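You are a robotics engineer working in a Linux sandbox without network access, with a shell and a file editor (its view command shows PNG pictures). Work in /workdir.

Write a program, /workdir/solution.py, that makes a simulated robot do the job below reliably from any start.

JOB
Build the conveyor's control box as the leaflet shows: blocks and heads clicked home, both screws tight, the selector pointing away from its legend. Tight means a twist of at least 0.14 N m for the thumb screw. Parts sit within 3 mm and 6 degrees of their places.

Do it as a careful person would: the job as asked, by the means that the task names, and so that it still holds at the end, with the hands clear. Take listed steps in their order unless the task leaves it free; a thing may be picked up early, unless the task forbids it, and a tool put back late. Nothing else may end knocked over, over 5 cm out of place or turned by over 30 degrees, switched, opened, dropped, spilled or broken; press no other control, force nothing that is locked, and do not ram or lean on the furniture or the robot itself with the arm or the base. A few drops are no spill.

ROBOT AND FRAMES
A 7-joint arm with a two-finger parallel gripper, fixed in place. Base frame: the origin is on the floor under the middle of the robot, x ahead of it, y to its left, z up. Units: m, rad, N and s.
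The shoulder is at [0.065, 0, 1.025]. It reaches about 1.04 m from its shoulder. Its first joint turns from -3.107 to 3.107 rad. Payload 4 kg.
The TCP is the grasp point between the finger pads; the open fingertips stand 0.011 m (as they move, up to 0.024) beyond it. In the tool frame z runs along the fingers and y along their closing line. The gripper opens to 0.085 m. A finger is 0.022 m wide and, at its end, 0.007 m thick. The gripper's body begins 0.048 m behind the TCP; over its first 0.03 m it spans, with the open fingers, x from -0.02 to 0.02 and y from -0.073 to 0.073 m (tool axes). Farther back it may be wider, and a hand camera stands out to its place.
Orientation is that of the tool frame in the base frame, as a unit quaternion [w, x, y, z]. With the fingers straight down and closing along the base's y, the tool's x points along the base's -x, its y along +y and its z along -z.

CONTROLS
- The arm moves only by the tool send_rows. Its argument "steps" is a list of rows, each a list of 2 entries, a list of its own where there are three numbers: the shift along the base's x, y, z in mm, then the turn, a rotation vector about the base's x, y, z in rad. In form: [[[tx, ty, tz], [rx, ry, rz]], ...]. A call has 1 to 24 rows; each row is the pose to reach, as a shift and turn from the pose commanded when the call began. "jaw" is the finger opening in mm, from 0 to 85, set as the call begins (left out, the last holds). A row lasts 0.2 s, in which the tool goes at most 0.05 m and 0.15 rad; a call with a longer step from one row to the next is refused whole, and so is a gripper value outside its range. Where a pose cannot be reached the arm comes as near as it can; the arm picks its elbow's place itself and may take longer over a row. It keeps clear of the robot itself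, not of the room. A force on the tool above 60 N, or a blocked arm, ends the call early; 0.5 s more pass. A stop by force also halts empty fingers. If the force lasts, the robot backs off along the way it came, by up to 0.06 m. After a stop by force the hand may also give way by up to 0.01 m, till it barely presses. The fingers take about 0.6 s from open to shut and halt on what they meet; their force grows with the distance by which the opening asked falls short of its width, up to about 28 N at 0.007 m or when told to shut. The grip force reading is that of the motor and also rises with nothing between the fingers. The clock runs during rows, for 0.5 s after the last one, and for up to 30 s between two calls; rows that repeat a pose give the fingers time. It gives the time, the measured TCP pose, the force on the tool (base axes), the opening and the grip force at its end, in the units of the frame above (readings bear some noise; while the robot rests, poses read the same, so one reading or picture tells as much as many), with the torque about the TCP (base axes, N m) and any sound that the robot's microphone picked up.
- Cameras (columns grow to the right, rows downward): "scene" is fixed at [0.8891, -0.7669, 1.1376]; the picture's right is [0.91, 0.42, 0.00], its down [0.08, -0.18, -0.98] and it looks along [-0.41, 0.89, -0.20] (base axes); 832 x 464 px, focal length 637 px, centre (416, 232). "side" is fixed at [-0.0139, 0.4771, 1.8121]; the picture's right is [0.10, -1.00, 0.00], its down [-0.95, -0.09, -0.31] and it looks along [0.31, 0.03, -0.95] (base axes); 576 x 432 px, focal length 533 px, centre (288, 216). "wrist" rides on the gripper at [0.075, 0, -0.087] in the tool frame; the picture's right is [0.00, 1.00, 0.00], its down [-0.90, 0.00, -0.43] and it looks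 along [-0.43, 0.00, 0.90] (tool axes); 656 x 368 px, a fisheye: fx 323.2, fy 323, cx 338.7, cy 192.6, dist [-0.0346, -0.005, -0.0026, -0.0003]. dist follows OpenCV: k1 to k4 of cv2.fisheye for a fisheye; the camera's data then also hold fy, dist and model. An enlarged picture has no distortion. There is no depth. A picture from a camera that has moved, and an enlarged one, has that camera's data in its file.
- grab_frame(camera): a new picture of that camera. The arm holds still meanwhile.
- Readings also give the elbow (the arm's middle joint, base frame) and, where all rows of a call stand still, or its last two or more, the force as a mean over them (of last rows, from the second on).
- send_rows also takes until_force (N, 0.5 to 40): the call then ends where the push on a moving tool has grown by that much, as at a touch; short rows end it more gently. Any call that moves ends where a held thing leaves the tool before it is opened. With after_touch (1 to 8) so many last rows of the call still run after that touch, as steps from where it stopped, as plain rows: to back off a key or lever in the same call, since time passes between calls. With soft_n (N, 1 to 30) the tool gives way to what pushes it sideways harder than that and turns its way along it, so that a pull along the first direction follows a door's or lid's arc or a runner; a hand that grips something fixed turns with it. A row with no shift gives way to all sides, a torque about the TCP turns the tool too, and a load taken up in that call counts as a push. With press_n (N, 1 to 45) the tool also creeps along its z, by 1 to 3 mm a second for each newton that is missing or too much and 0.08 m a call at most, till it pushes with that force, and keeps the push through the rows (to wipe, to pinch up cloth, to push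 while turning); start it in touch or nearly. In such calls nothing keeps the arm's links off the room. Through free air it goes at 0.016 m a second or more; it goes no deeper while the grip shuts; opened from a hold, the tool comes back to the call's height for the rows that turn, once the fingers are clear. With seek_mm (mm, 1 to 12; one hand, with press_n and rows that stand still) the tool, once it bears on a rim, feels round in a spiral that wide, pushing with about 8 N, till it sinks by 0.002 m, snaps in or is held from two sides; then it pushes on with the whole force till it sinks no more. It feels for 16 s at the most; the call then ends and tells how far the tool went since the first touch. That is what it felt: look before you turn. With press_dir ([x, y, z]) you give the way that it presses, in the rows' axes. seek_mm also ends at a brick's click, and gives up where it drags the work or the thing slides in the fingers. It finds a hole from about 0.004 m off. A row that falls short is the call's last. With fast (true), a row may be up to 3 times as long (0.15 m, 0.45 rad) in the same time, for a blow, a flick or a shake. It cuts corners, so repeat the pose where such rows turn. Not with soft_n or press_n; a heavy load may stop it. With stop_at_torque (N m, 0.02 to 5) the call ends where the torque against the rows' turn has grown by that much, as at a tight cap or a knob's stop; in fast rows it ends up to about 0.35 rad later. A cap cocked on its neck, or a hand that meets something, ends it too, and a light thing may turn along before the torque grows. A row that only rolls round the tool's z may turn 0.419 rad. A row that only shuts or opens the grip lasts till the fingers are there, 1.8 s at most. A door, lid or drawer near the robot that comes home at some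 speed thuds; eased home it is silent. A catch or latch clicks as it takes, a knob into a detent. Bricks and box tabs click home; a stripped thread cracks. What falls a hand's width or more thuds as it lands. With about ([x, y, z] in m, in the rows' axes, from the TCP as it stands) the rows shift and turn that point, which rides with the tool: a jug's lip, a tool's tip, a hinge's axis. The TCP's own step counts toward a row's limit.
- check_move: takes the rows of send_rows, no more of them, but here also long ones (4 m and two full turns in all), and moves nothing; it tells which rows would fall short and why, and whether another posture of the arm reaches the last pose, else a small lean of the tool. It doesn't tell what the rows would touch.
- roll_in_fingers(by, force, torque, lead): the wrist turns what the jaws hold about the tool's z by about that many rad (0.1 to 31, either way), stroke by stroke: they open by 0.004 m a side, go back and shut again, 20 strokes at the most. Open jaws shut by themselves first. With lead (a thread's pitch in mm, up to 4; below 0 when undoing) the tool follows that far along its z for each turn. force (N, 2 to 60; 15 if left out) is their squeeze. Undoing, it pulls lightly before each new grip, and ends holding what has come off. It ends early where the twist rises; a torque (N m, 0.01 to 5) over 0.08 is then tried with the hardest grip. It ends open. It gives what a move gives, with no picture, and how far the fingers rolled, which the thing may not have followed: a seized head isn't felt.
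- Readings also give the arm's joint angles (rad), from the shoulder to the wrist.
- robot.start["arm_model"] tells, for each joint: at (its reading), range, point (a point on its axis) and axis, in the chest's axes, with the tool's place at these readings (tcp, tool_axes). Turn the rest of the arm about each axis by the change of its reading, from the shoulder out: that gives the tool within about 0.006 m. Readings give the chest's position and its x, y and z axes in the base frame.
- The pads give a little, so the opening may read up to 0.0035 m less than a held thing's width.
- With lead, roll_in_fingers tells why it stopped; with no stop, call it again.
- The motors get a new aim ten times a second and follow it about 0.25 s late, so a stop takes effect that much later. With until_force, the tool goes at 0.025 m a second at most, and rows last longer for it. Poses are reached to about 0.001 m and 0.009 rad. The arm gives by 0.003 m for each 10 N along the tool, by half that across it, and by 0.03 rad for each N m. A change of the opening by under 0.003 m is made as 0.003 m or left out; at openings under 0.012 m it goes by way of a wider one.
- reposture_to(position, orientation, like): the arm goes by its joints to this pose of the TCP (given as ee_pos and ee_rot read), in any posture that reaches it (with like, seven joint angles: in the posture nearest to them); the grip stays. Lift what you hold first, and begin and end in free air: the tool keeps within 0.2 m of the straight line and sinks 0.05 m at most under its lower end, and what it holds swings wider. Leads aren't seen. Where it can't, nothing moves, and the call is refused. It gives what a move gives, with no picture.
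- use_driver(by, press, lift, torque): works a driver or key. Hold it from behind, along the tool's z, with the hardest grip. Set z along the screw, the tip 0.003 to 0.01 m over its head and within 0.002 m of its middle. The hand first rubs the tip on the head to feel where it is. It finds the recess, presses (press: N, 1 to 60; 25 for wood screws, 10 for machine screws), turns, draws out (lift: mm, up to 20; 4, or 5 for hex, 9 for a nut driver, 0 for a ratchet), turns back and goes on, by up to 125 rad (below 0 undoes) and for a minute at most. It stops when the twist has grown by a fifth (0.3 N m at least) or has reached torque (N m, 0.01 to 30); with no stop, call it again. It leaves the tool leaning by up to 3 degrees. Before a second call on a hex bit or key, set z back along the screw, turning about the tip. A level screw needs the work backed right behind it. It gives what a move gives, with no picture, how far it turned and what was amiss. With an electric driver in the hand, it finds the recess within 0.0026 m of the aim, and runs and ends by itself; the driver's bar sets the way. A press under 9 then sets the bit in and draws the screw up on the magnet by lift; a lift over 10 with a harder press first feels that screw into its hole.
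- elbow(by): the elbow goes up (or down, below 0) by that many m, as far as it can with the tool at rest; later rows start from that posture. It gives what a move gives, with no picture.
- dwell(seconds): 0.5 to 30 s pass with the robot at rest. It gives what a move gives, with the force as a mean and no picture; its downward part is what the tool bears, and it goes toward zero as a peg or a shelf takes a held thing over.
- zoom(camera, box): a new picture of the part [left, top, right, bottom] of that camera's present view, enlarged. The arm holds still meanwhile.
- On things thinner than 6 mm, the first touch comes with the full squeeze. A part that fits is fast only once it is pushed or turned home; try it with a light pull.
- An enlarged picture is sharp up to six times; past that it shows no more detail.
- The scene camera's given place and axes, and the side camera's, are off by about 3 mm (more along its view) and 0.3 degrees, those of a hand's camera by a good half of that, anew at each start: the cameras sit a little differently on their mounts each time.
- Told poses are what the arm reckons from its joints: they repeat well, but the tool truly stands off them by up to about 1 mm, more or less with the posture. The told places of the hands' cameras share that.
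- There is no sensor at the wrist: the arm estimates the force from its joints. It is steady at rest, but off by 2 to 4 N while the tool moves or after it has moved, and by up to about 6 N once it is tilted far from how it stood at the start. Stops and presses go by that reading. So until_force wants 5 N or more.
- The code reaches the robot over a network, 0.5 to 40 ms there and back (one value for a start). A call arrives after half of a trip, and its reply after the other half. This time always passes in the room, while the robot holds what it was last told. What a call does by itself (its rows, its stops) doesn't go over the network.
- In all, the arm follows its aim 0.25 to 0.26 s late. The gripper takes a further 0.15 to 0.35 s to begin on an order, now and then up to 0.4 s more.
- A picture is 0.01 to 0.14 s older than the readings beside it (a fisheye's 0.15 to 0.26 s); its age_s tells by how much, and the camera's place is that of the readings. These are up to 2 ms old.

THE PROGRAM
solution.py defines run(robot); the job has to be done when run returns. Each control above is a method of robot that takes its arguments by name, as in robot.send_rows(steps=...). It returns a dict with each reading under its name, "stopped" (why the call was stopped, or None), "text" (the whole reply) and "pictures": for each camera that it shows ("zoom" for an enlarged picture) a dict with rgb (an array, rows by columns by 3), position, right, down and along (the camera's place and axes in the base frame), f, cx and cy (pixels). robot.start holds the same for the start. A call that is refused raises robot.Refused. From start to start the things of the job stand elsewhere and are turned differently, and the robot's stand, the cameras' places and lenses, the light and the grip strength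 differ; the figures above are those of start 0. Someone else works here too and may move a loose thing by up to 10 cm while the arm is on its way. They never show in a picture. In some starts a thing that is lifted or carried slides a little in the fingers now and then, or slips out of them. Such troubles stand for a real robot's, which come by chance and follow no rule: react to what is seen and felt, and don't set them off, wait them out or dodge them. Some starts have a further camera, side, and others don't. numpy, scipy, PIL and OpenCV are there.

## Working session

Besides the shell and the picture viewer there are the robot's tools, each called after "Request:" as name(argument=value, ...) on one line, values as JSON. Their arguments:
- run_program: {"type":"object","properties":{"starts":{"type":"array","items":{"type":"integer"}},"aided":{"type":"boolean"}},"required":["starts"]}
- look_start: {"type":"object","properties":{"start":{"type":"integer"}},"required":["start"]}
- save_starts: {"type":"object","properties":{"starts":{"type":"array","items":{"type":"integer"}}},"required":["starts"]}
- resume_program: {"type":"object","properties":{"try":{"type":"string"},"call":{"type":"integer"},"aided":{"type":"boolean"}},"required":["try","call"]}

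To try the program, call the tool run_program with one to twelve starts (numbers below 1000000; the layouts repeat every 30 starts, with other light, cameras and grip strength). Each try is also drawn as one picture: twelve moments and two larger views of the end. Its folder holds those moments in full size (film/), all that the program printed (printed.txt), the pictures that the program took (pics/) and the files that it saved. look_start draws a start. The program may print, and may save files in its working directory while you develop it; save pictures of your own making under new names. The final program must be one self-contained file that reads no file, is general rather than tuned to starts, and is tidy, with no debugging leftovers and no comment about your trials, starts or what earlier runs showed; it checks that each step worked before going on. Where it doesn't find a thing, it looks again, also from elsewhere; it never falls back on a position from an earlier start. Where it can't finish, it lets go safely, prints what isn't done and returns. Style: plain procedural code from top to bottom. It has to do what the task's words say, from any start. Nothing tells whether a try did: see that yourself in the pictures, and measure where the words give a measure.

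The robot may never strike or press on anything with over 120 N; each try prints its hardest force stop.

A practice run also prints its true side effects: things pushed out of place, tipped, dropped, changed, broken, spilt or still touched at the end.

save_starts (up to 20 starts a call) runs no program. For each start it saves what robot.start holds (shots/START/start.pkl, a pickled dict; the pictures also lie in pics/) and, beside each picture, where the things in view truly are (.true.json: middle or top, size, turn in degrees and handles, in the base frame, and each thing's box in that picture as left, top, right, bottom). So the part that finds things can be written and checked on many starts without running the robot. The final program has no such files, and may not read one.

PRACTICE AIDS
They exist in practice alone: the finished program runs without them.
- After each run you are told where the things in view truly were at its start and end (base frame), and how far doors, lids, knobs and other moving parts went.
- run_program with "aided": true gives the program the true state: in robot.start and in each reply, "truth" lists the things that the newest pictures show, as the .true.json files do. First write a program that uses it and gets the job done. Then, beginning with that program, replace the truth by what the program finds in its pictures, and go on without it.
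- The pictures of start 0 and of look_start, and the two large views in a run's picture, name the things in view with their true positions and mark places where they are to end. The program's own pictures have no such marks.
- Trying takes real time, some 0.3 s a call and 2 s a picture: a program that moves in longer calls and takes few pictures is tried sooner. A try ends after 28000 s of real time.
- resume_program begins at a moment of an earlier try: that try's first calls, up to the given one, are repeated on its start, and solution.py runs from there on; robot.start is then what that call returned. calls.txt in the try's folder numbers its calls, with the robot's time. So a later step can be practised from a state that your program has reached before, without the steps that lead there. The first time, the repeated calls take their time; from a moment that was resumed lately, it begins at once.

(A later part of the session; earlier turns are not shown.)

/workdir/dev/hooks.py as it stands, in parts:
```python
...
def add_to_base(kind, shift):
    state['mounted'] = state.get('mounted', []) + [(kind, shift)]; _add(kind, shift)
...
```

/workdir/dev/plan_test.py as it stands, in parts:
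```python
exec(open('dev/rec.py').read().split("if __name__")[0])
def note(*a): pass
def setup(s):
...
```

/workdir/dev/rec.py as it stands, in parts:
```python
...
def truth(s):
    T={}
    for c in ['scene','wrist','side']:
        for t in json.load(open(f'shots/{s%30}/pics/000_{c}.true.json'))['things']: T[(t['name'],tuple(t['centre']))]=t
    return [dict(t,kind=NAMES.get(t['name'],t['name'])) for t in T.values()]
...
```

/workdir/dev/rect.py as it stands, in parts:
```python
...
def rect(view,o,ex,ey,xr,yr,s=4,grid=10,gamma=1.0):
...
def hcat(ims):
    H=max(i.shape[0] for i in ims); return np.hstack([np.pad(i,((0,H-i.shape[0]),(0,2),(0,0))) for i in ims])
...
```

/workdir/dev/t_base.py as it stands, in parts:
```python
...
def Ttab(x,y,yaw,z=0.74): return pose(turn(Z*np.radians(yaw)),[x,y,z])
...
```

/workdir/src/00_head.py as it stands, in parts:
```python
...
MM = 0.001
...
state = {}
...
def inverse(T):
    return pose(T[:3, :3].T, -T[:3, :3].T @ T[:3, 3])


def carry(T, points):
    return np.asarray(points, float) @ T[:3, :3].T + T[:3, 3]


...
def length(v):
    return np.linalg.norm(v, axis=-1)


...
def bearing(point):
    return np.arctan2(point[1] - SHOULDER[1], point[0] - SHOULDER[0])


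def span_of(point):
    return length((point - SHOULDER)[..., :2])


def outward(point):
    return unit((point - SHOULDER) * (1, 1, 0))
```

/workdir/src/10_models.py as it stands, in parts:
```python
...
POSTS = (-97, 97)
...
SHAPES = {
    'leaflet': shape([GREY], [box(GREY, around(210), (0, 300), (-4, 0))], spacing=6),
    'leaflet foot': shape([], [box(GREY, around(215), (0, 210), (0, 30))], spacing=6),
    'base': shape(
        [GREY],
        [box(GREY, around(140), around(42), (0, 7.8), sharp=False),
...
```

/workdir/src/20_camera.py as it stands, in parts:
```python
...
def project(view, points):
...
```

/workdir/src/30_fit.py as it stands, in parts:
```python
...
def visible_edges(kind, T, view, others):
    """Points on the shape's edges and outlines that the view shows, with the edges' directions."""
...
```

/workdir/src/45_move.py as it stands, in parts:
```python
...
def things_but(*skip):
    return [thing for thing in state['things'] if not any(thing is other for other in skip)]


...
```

View /workdir/runs/017_start1/film.png

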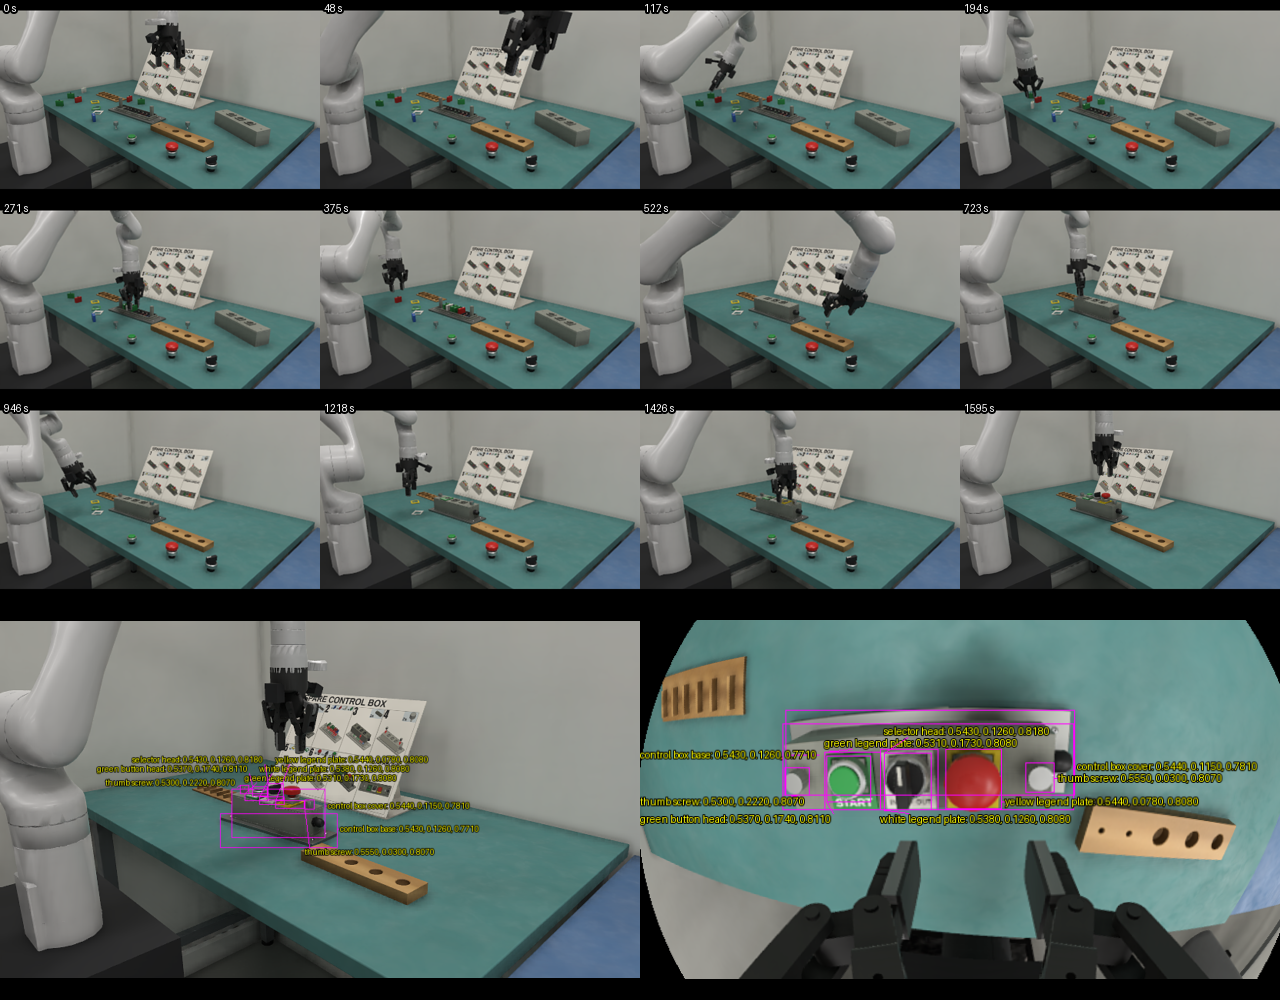

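```bash
cd /workdir && cut -c1-170 runs/017_start1/log.txt | grep -v "survey\|stroke\|changed by as much" | sed -n '/==== step 9/,$p'; sed -n '417,424p;553,558p' runs/017_start1/trace.txt | cut -c1-200
```

```text
426 ==== step 9 screw real 608 s cpu 76 s clock 725.2
430 identify screw [375.9  54.9 741. ] yaw -34.0 tilt 0.0 0.76
430 plan 0.18 width 0.0182 0.0322 lean 0.0 roll 0.02 False
432 before grip [-0.05  0.12 -0.  ] 0.83
442 gripped 18.9 38.8 [-0.2, -0.7, 0.2] [0.  0.1 0.2]
445 in hand [ 0.15 -0.   -0.35] [-0.    0.61 -0.  ] 0.51 0.51
445 base [0.15 0.67 0.  ] -0.0 0.54
450 touch [ 0.02 -0.37  1.53] [1.8, 1.0, 2.0]
454 on seat [ 0.1 -0.   1.4] yaw 0.0 tilt 0.3 0.8
456 base [ 0.2 -0.4  0. ] -0.14 0.76
536    > [] the twist at the wrist rose to the torque asked for
536 rolled : 0.0 / joint angles: [0.141, 0.642, 0.134, 1.695, -0.108, 0.819, -0.826] / elbow: [0.3111, 0.0301, 1.3611] / chest position: [0.0, 0.0, 1.0248] / chest axes: 
539 on seat [ 0.1 -0.1  0.2] yaw 0.0 tilt 0.9 0.67
539 ==== step 10 green plate real 807 s cpu 85 s clock 939.6
543 identify green plate [451.3 328.2 741.6] yaw -35.0 tilt 0.0 0.79
543 plan 1.65 width 0.04 0.054 lean 0.0 roll 0.26 False
545 before grip [-0.19  0.23 -0.  ] 0.82
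555 gripped 0.0 28.8 [4.4, 0.3, 6.1] [1.2 1.3 3.4]
555 MISHAP the green plate is not in the fingers
586 identify base [527.7 122.9 740.1] yaw 95.4 tilt 0.0 0.68
590 identify green plate [444.2 333.4 740.6] yaw -36.1 tilt 0.0 0.84
590 plan 0.9 width 0.04 0.054 lean 0.0 roll 0.23 [384.4 376.8 740.1] yaw -36.1 tilt 0.0
592 before grip [-0.32  0.04  0.  ] 0.87
602    > [] stopped in row 1: the force on the tool passed its limit at 60 N (the readings are from after the stop); the commanded pose is now the measured one
602 gripped 0.0 31.3 [0.7, -0.4, -1.0] [0.8 0.  2.7]
602 MISHAP the green plate is not in the fingers
632 identify base [527.5 122.9 740.2] yaw -84.6 tilt 0.0 0.63
636 identify green plate [443.3 329.3 739.7] yaw -36.2 tilt 0.0 0.84
636 plan 1.64 width 0.04 0.054 lean 0.0 roll 0.23 False
638 before grip [-0.31  0.16  0.  ] 0.79
644 gripped 39.9 38.8 [3.8, 1.1, 0.2] [0.  0.1 0.1]
647 in hand [ 0.02 -0.   -0.67] [-0.    0.54 -0.  ] 0.57 0.57
647 base [-0.64  0.73  0.  ] -0.06 0.62
652 touch [ 0.97 -0.24  3.48] [2.2, 2.9, -1.4]
653 pressed {} [ 0.77 -0.14  3.28] [0.7, 0.5, 9.4] None 0
654    > [] stopped in row 8: it sank and bears again, or is held from two sides; the commanded pose is now the measured one
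654 pressed {'seek_mm': 2} [-0.23 -0.44  0.18] [1.6, 0.1, -0.3] stopped in row 8: it sank and bears again, or is held from two sides; the commanded pose is now the measur
658 on seat [ 0.1 -0.  -0.4] yaw -1.5 tilt 0.1 0.84
658 ==== step 11 white plate real 1099 s cpu 179 s clock 1212.3
662 identify white plate [415.8 259.2 740.7] yaw 128.9 tilt 0.0 0.91
662 plan 1.13 width 0.047 0.061 lean 0.0 roll -1.52 False
664 before grip [0.25 0.58 0.  ] 0.91
674 gripped 46.8 39.4 [2.2, 1.4, 0.6] [0. 0. 0.]
678 in hand [-0.    0.    0.47] [-0.    0.01  0.  ] 0.77 0.77
678 base [ 0.91 -1.07  0.  ] -0.02 0.71
683 touch [-0.07  0.23 -0.16] [1.5, 0.3, 0.3]
687 on seat [-0.   0.  -0.5] yaw 0.1 tilt 0.4 0.89
687 ==== step 12 yellow plate real 1152 s cpu 188 s clock 1262.6
691 identify yellow plate [499.5 423.  740.6] yaw -23.5 tilt 0.0 0.75
691 plan 1.12 width 0.047 0.061 lean 0.0 roll -1.17 False
694 before grip [-0.25  0.57  0.  ] 0.89
704 gripped 46.8 38.8 [1.0, 0.7, 1.0] [0.  0.2 0.3]
707 in hand [ 0.06 -0.   -0.6 ] [-0.    1.62  0.  ] 0.58 0.58
707 base [0.61 0.24 0.  ] 0.03 0.6
712 touch [-0.31  0.11  2.06] [-0.5, 0.5, 1.7]
713 pressed {} [-0.31  0.01  1.86] [-2.8, 0.6, 7.8] None 0
714    > [] stopped in row 8: it sank and bears again, or is held from two sides; the commanded pose is now the measured one
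714 pressed {'seek_mm': 2} [-0.71  0.01  1.96] [0.8, 1.0, 0.2] stopped in row 8: it sank and bears again, or is held from two sides; the commanded pose is now the measure
717 in hand [ 0.01 -0.    0.07] [-0.    0.25  0.  ] 0.64 0.64
717 base [0.02 0.63 0.  ] -0.05 0.61
722 touch [0.6  0.37 5.4 ] [0.2, 1.5, 1.4]
723 pressed {} [0.4  0.27 5.1 ] [-2.1, 1.4, 9.2] None 0
724    > [] stopped in row 8: the held thing left the tool; the commanded pose is now the measured one
724 MISHAP the yellow plate is not in the fingers
726    > [] stopped in row 2: the held thing left the tool; the commanded pose is now the measured one
756 identify base [543.3 125.8 740.4] yaw -82.8 tilt 0.0 0.6
760 identify yellow plate [548.9  78.2 806.9] yaw -82.7 tilt 0.0 0.86
760 plan 1.15 width 0.047 0.061 lean 0.0 roll 1.54 False
762 before grip [-0.01 -0.03 -0.  ] 0.96
772 gripped 46.8 38.7 [1.9, 2.2, -0.3] [0.  0.1 0.2]
775 in hand [ 0.05  0.   -0.53] [-0.   1.4  0. ] 0.72 0.72
775 base [ 0.05 -0.14  0.  ] 0.11 0.74
780 touch [-0.07  0.59  1.64] [-0.6, 1.1, 0.8]
784 on seat [ 0.   0.  -0.3] yaw -0.6 tilt 0.3 0.93
784 ==== step 13 button head real 1356 s cpu 215 s clock 1441.9
788 identify button head [342.1 -85.8 740.8] yaw -36.1 tilt 0.0 0.81
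788 plan 0.62 width 0.0329 0.0469 lean 0.0 roll 0.19 False
790 before grip [-0.05  0.64 -0.  ] 0.77
798 gripped 32.3 38.9 [0.9, 2.6, 0.5] [ 0.1 -0.1  0.4]
801 in hand [ 0.15 -0.    1.04] [-0.    0.65 -0.  ] 0.58 0.58
801 base [-0.85  0.63 -0.  ] 0.12 0.58
806 touch [-0.16 -0.62  6.42] [0.8, 1.3, -4.1]
807    > ['heard: snap'] None
807 pressed {} [ 0.14 -0.42 -0.18] [-8.1, -1.7, 23.4] None 1
812 on seat [-0.1 -0.  -0.2] yaw -0.0 tilt 0.5 0.74
812 ==== step 14 selector head real 1413 s cpu 229 s clock 1494.0
816 identify selector head [ 394.3 -363.1  740.2] yaw 69.2 tilt 0.0 0.74
816 plan 0.43 width 0.0329 0.0469 lean 0.0 roll -1.11 False
818 before grip [0.42 0.06 0.  ] 0.74
826 gripped 32.8 38.6 [2.9, 0.5, 1.2] [0.1 0.  0.1]
830 in hand [0.13 0.   0.34] [-0.    0.36  0.  ] 0.74 0.74
830 base [ 0.19  0.09 -0.  ] -0.29 0.7
835 touch [ 0.29 -1.06  9.12] [-1.4, -0.5, 0.7]
836    > ['heard: snap'] None
836 pressed {} [ 0.29 -0.96  0.02] [-5.8, -3.3, 23.4] None 1
841 on seat [ 0.1 -0.2  2.4] yaw 0.1 tilt 0.7 0.61
841 ==== step 15 mushroom head real 1470 s cpu 237 s clock 1545.9
845 identify mushroom head [ 369.7 -241.9  741.1] yaw -74.3 tilt 0.0 0.81
845 plan 0.2 width 0.0381 0.0521 lean 0.0 roll -0.11 False
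847 before grip [ 0.24  0.71 -0.  ] 0.85
854 gripped 37.6 38.5 [-0.2, 1.9, 0.6] [-0.3  0.3  0.1]
857 in hand [-0.11 -0.    0.23] [-0.   -0.29  0.  ] 0.48 0.48
857 base [ 0.76 -0.06  0.  ] -0.19 0.61
862 touch [-0.19 -0.45 10.46] [-0.1, 0.4, 1.4]
863    > ['heard: snap'] None
863 pressed {} [ 1.31 -0.35  1.36] [-3.0, 1.1, 24.7] None 1
868 on seat [-0.3 -0.1 -0.5] yaw -0.0 tilt 0.7 0.68
869 ==== step 16 end real 1527 s cpu 245 s clock 1595.5
417 send_rows 13 {'jaw': 0, 'stop_at_torque': 0.45} [0.5176, 0.2196, 0.8363] [0.3, 2.5, 1.1] 0.0189 [0.625, 0.698, 0.298, 1.597, -0.255, 0.883, -1.286] [] None
418 send_rows 11 {'jaw': 30} [0.5185, 0.2188, 0.8362] [3.6, 0.4, -1.9] 0.0304 [0.38, 0.698, -0.103, 1.576, 0.087, 0.876, -0.073] [] None
419 send_rows 2 {} [0.5177, 0.2199, 0.8346] [1.5, 0.6, -0.5] 0.0304 [0.382, 0.7, -0.103, 1.578, 0.089, 0.871, -0.075] [] None
420 send_rows 2 {} [0.5182, 0.2189, 0.8348] [0.4, 0.9, 0.7] 0.0304 [0.375, 0.696, -0.108, 1.587, 0.089, 0.859, -0.065] [] None
421 send_rows 2 {} [0.5182, 0.219, 0.8348] [1.4, 1.0, 0.9] 0.0304 [0.379, 0.696, -0.105, 1.587, 0.087, 0.859, -0.072] [] None
422 send_rows 2 {} [0.5189, 0.2195, 0.8353] [0.5, -0.3, 0.4] 0.0304 [0.382, 0.702, -0.103, 1.574, 0.089, 0.874, -0.073] [] None
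423 roll_in_fingers 0 {'by': 8, 'lead': 0.8, 'torque': 0.18, 'force': 28} [0.5177, 0.2194, 0.8351] [-0.7, 1.1, -0.9] 0.0283 [0.52, 0.696, 0.126, 1.58, -0.106, 0.88, -0.766] [] the twist at the wrist r
424 send_rows 2 {'jaw': 30.0} [0.5177, 0.2194, 0.8351] [-0.6, 1.1, -0.9] 0.0283 [0.52, 0.696, 0.126, 1.58, -0.106, 0.88, -0.766] [] None
553 send_rows 2 {} [0.447, 0.3235, 0.7647] [2.1, 0.4, -1.0] 0.054 [0.517, 0.831, -0.286, 1.641, 0.326, 0.712, -0.005] [] None
554 send_rows 2 {} [0.4483, 0.3236, 0.7643] [0.9, 2.3, -0.1] 0.054 [0.506, 0.84, -0.295, 1.625, 0.319, 0.73, 0.009] [] None
555 send_rows 2 {'jaw': 0.0} [0.4495, 0.3249, 0.7677] [4.4, 0.3, 6.1] 0.0 [0.51, 0.834, -0.295, 1.62, 0.318, 0.738, 0.007] [] None
556 send_rows 2 {} [0.4495, 0.3249, 0.7677] [4.3, 0.2, 6.0] 0.0 [0.51, 0.834, -0.295, 1.62, 0.318, 0.738, 0.007] [] None
557 send_rows 2 {} [0.4483, 0.3239, 0.7678] [2.5, 1.3, 1.6] 0.0 [0.508, 0.834, -0.297, 1.621, 0.316, 0.738, 0.009] [] None
558 send_rows 2 {'jaw': 8.0} [0.4492, 0.3238, 0.7679] [1.5, 2.0, 2.7] 0.008 [0.508, 0.833, -0.295, 1.621, 0.318, 0.738, 0.007] [] None
```

```bash
cd /workdir && cat > dev/kept.py <<'EOF'
exec(open('/workdir/dev/rect.py').read())
import pickle,time
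def note(*a): print(*a)
def keep(*a): pass
BARE=SHAPES['base']
def fat(x):
    if isinstance(x,dict): return {k:(cv2.imdecode(v,1) if k=='rgb' else fat(v)) for k,v in x.items()}
    if isinstance(x,list): return [fat(v) for v in x]
    return x
def kept(run,names=None):
    out=[]; f=open(f'/workdir/runs/{run}/kept.pkl','rb')
    while True:
        try: r=pickle.load(f)
        except EOFError: return out
        if names is None or r[1] in names: out.append(r)
_shapes={}
def use(r):
    state.update({k:v for k,v in r[3].items() if v is not None}); m=r[3].get('mounted') or []
    if len(m) not in _shapes:
        SHAPES['base']=BARE
        for kind,shift in m: add_to_base(kind,shift)
        _shapes[len(m)]=SHAPES['base']
    SHAPES['base']=_shapes[len(m)]
    return fat(r[2])
def at(run,n,name=None): return use([r for r in kept(run) if r[0]==n and name in (None,r[1])][0])
def draw(view,items,screens=(),s=1):
    im=cv2.resize(view['rgb'][:,:,::-1],None,fx=s,fy=s).copy()
    for (kind,T),col in zip(items,[(0,255,255),(255,0,255),(255,255,0)]*9):
        P,_=visible_edges(kind,T,view,screens)
        for u,v in (project(view,P)+.5)*s-.5: cv2.circle(im,(int(u*8),int(v*8)),7,col,-1,cv2.LINE_AA,3)
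    return im
EOF
python3 - <<'EOF'
exec(open('/workdir/dev/kept.py').read())
ims=[]
for n in (60,234,267):
    v,held,base=at('017_start1',n)
    ims.append(draw(v,[('base',base['T']),(held['kind'],v['tool']@held['H'])],s=0.8))
cv2.imwrite('/workdir/pics/a.png',hcat(ims))
EOF
```

```text
(no output)
```

View /workdir/pics/a.png

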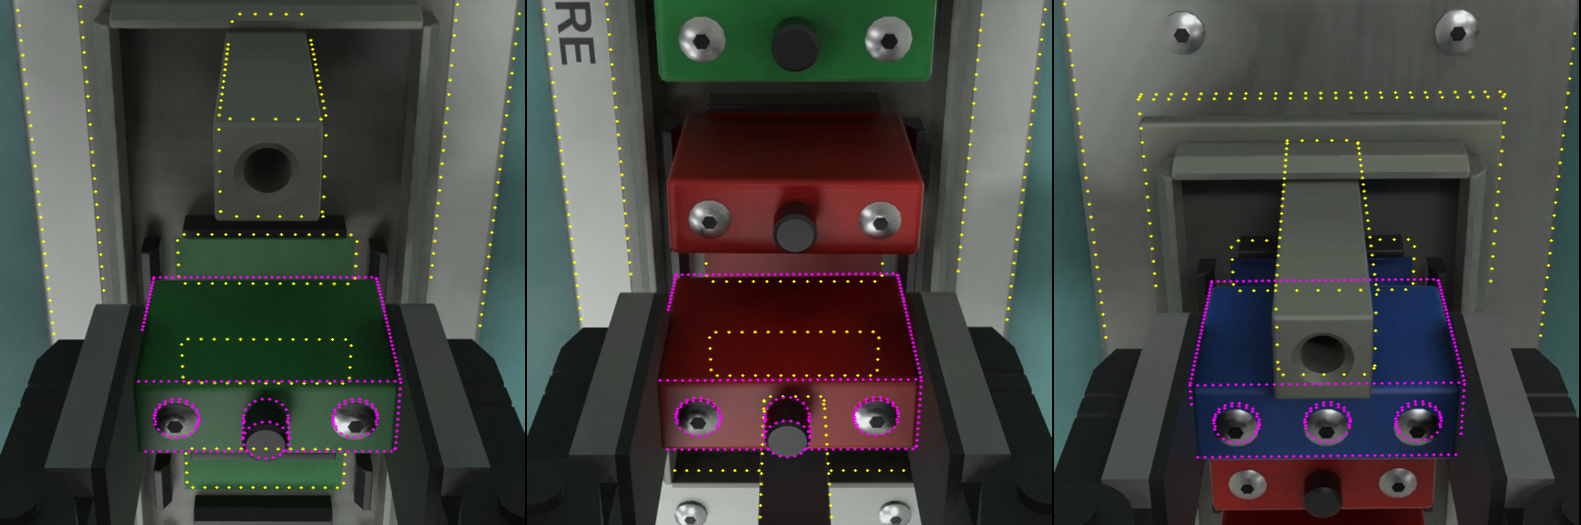

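```bash
cd /workdir && sed -n '722,728p' runs/017_start1/trace.txt | cut -c1-260; sed -n '47,64p' runs/017_start1/trace.txt | cut -c1-110; python3 - <<'EOF'
exec(open('/workdir/dev/kept.py').read())
for r in kept('017_start1',['survey']): print(r[0])
EOF
grep survey runs/017_start1/log.txt | cut -c1-1300 | sed -n '1p;2p'
```

```text
722 send_rows 6 {'until_force': 6} [0.5281, 0.0744, 0.8331] [0.2, 1.5, 1.4] 0.0468 [0.756, 0.853, 1.054, 1.74, -0.869, 1.093, -0.866] [] stopped in row 4: the force on the tool changed by as much as was asked; the commanded pose now lies on the row's line, as 
723 send_rows 8 {'press_dir': [0, 0, -1], 'press_n': 9} [0.5279, 0.0743, 0.8328] [-2.1, 1.4, 9.2] 0.0468 [0.757, 0.855, 1.054, 1.74, -0.869, 1.091, -0.869] [] None
724 send_rows 8 {'press_dir': [0, 0, -1], 'press_n': 9, 'seek_mm': 2} [0.524, 0.0745, 0.8339] [0.7, -0.3, 3.1] 0.0 [0.77, 0.833, 1.042, 1.77, -0.855, 1.051, -0.869] [] stopped in row 8: the held thing left the tool; the commanded pose is now the measured one
725 send_rows 2 {} [0.5241, 0.0744, 0.8339] [0.5, -0.3, 2.9] 0.0 [0.768, 0.831, 1.04, 1.77, -0.857, 1.051, -0.869] [] None
726 send_rows 2 {} [0.524, 0.0745, 0.834] [-0.1, 0.3, 0.9] 0.0 [0.768, 0.833, 1.042, 1.768, -0.855, 1.054, -0.873] [] stopped in row 2: the held thing left the tool; the commanded pose is now the measured one
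727 send_rows 2 {'jaw': 8.0} [0.524, 0.0745, 0.8342] [-0.1, 1.0, 0.2] 0.008 [0.768, 0.833, 1.042, 1.768, -0.855, 1.054, -0.873] [] None
728 send_rows 6 {} [0.5234, 0.0734, 0.879] [-0.4, 3.5, 1.9] 0.008 [0.794, 0.763, 1.093, 1.723, -0.77, 1.136, -0.934] [] None
47 zoom 0 {'camera': 'wrist', 'box': [277, 136, 403, 262]} None None None None [] None
48 send_rows 3 {} [0.341, 0.4849, 0.8058] [2.2, 1.2, -0.5] 0.05 [1.079, 0.834, 0.07, 1.393, -0.072, 0.92, -0.2
49 send_rows 2 {} [0.3414, 0.4848, 0.8061] [1.1, 0.8, -1.8] 0.05 [1.086, 0.836, 0.079, 1.389, -0.07, 0.923, -0
50 send_rows 2 {} [0.3411, 0.485, 0.8067] [0.2, 0.5, -0.2] 0.05 [1.087, 0.831, 0.077, 1.396, -0.066, 0.916, -0
51 send_rows 2 {} [0.3413, 0.4847, 0.8055] [2.2, 0.8, 0.7] 0.05 [1.079, 0.833, 0.07, 1.4, -0.072, 0.909, -0.28
52 send_rows 5 {'until_force': 10} [0.3409, 0.4843, 0.7762] [0.8, 2.0, 0.6] 0.05 [1.077, 0.876, 0.066, 1.419, 
53 send_rows 2 {} [0.3404, 0.4846, 0.7762] [0.4, 0.2, 0.2] 0.05 [1.087, 0.878, 0.073, 1.415, -0.072, 0.85, -0.
54 send_rows 2 {} [0.3413, 0.4854, 0.7761] [-0.9, 0.8, 1.5] 0.05 [1.086, 0.88, 0.072, 1.412, -0.068, 0.853, -0
55 send_rows 2 {} [0.3412, 0.4854, 0.7762] [-0.9, 0.8, 1.6] 0.05 [1.086, 0.88, 0.072, 1.412, -0.068, 0.853, -0
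56 send_rows 2 {} [0.3411, 0.484, 0.7763] [2.9, 0.2, -0.4] 0.05 [1.075, 0.876, 0.065, 1.421, -0.073, 0.846, -0
57 send_rows 2 {'jaw': 0.0} [0.3411, 0.4839, 0.7755] [0.2, 1.2, 1.2] 0.0359 [1.075, 0.88, 0.066, 1.412, -0.075
58 send_rows 5 {} [0.3409, 0.4839, 0.7957] [0.4, 0.6, 0.3] 0.0359 [1.075, 0.85, 0.066, 1.401, -0.072, 0.899, -
59 send_rows 20 {} [0.5213, 0.1812, 0.8051] [1.2, -1.8, -0.2] 0.0359 [0.265, 0.731, -0.168, 1.648, 0.155, 0.77
60 zoom 0 {'camera': 'wrist', 'box': [252, 120, 428, 296]} None None None None [] None
61 send_rows 2 {} [0.5217, 0.1805, 0.796] [0.2, -1.1, 0.5] 0.0359 [0.253, 0.747, -0.171, 1.658, 0.15, 0.747, 1
62 send_rows 2 {} [0.5215, 0.1804, 0.7951] [0.6, 0.1, 0.2] 0.0359 [0.255, 0.752, -0.171, 1.649, 0.154, 0.759, 
63 send_rows 2 {} [0.521, 0.1801, 0.7952] [2.3, 0.1, -1.1] 0.0359 [0.253, 0.749, -0.173, 1.658, 0.152, 0.749, 
64 send_rows 2 {} [0.5214, 0.1808, 0.7952] [0.8, -2.0, 0.1] 0.0359 [0.255, 0.75, -0.173, 1.655, 0.152, 0.752, 
24
582
628
752
24 survey [('leaflet', '[758.4 223.7 742. ] yaw -89.8 tilt 60.0', 60156), ('base', '[527.6 118.9 740. ] yaw -84.7 tilt 0.0', 23930), ('cover', '[ 677.4 -296.9  740. ] yaw 70.4 tilt 0.0', 17185), ('drilled rack', '[ 487.3 -170.8  740. ] yaw 90.2 tilt 0.0', 10277), ('slotted rack', '[609.2 438.1 740. ] yaw -89.4 tilt 0.0', 12158), ('mushroom head', '[ 370.9 -243.4  740. ] yaw 56.9 tilt 0.0', 1878), ('white plate', '[416.9 258.2 740. ] yaw 130.4 tilt 0.0', 905), ('yellow plate', '[499.5 421.3 740. ] yaw -23.1 tilt 0.0', 1271), ('green plate', '[452.2 327.  740. ] yaw -34.9 tilt 0.0', 1178), ('terminal block', '[360.4 188.  740. ] yaw -21.6 tilt 0.0', 952), ('green block', '[647.6 224.5 740. ] yaw -124.1 tilt 0.0', 815), ('selector head', '[ 395.  -365.1  740. ] yaw 179.6 tilt 0.0', 865), ('red block', '[634.8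 303.9 740. ] yaw -70.0 tilt 0.0', 896), ('lamp block', '[554.6 642.  740. ] yaw 120.1 tilt 0.0', 726), ('green block', '[341.9 482.5 740. ] yaw 40.2 tilt 0.0', 870), ('red block', '[436.9 478.2 740. ] yaw 97.6 tilt 0.0', 705), ('green block', '[443.8 576.5 740. ] yaw 39.1 tilt 0.0', 706), ('button head', '[343.6 -87.4 740. ] yaw 36.7 tilt 0.0', 701), ('screw', '[ 569.8 -140.   740. ] yaw -177.2 tilt 0.0', 464), ('screw', '[376.7  52.7 740. ] yaw -34.0 tilt 0.0', 370), ('white p
582 survey [('leaflet', '[748.8 196.5 742.1] yaw -88.9 tilt 60.0', 69556), ('base', '[526.9 124.3 740.1] yaw 94.2 tilt 0.0', 34247), ('drilled rack', '[ 486.3 -169.7  740.1] yaw 89.6 tilt 0.0', 10407), ('slotted rack', '[609.1 438.8 740.1] yaw 89.5 tilt 0.0', 11510), ('mushroom head', '[ 369.  -241.2  740.1] yaw -85.6 tilt 0.0', 1891), ('white plate', '[415.1 259.9 740.1] yaw 130.2 tilt 0.0', 1022), ('yellow plate', '[498.9 423.9 740.1] yaw -24.1 tilt 0.0', 1318), ('green plate', '[443.4 333.7 740.1] yaw -35.7 tilt 0.0', 1029), ('selector head', '[ 393.8 -363.3  740.1] yaw 73.9 tilt 0.0', 832), ('button head', '[340.8 -85.4 740.1] yaw 102.4 tilt 0.0', 756), ('mushroom head', '[540.9  65.5 784.1] yaw -77.6 tilt 39.9', 126)]
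```

```bash
cd /workdir && python3 - <<'EOF'
exec(open('dev/plan_test.py').read().split("if __name__")[0])
for s in range(30):
    t=[t for t in truth(s) if t['kind']=='base'][0]; T=Ttab(*t['centre'][:2],t['yaw']); r=span_of(carry(T,np.outer(POSTS,X)*MM))
    if r.max()>0.66: print(s,r,round(span_of(T[:3,3]),3),t['yaw'],round(np.degrees(bearing(T[:3,3]))))
    if r.min()<0.3: print('near',s,r)
setup(25); b=state['base']
for t in things_but(b):
    p=carry(inverse(b['T']),t['T'][:3,3])
    if length(p)<0.25: print(t['kind'],p*1000)
print(b['T'][:3,:3].T@-outward(b['T'][:3,3]))
EOF
```

```text
Traceback (most recent call last):
  File "<stdin>", line 1, in <module>
  File "<string>", line 1
    exec(open('dev/rec.py').read().split("
                                         ^
SyntaxError: unterminated string literal (detected at line 1)
```

```bash
cd /workdir && python3 - <<'EOF'
exec(open('dev/plan_test.py').read().rsplit("if __name__",1)[0])
for s in range(30):
    t=[t for t in truth(s) if t['kind']=='base'][0]; T=Ttab(*t['centre'][:2],t['yaw']); r=span_of(carry(T,np.outer(POSTS,X)*MM))
    if r.max()>0.66: print(s,r,round(span_of(T[:3,3]),3),t['yaw'],round(np.degrees(bearing(T[:3,3]))))
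    if r.min()<0.3: print('near',s,r)
setup(25); b=state['base']
for t in things_but(b):
    p=carry(inverse(b['T']),t['T'][:3,3])
    if length(p)<0.25: print(t['kind'],p*1000)
print(b['T'][:3,:3].T@-outward(b['T'][:3,3]))
EOF
```

```text
7 [0.507 0.697] 0.601 39.0 51
10 [0.485 0.676] 0.58 45.0 55
25 [0.755 0.702] 0.723 -54.0 52
red block [ -90.721 -163.996    0.   ]
red block [  -3.202 -223.874    0.   ]
terminal block [-202.48     3.726    0.   ]
selector head [ 179.886 -109.682    0.   ]
[ 0.277 -0.961  0.   ]
```

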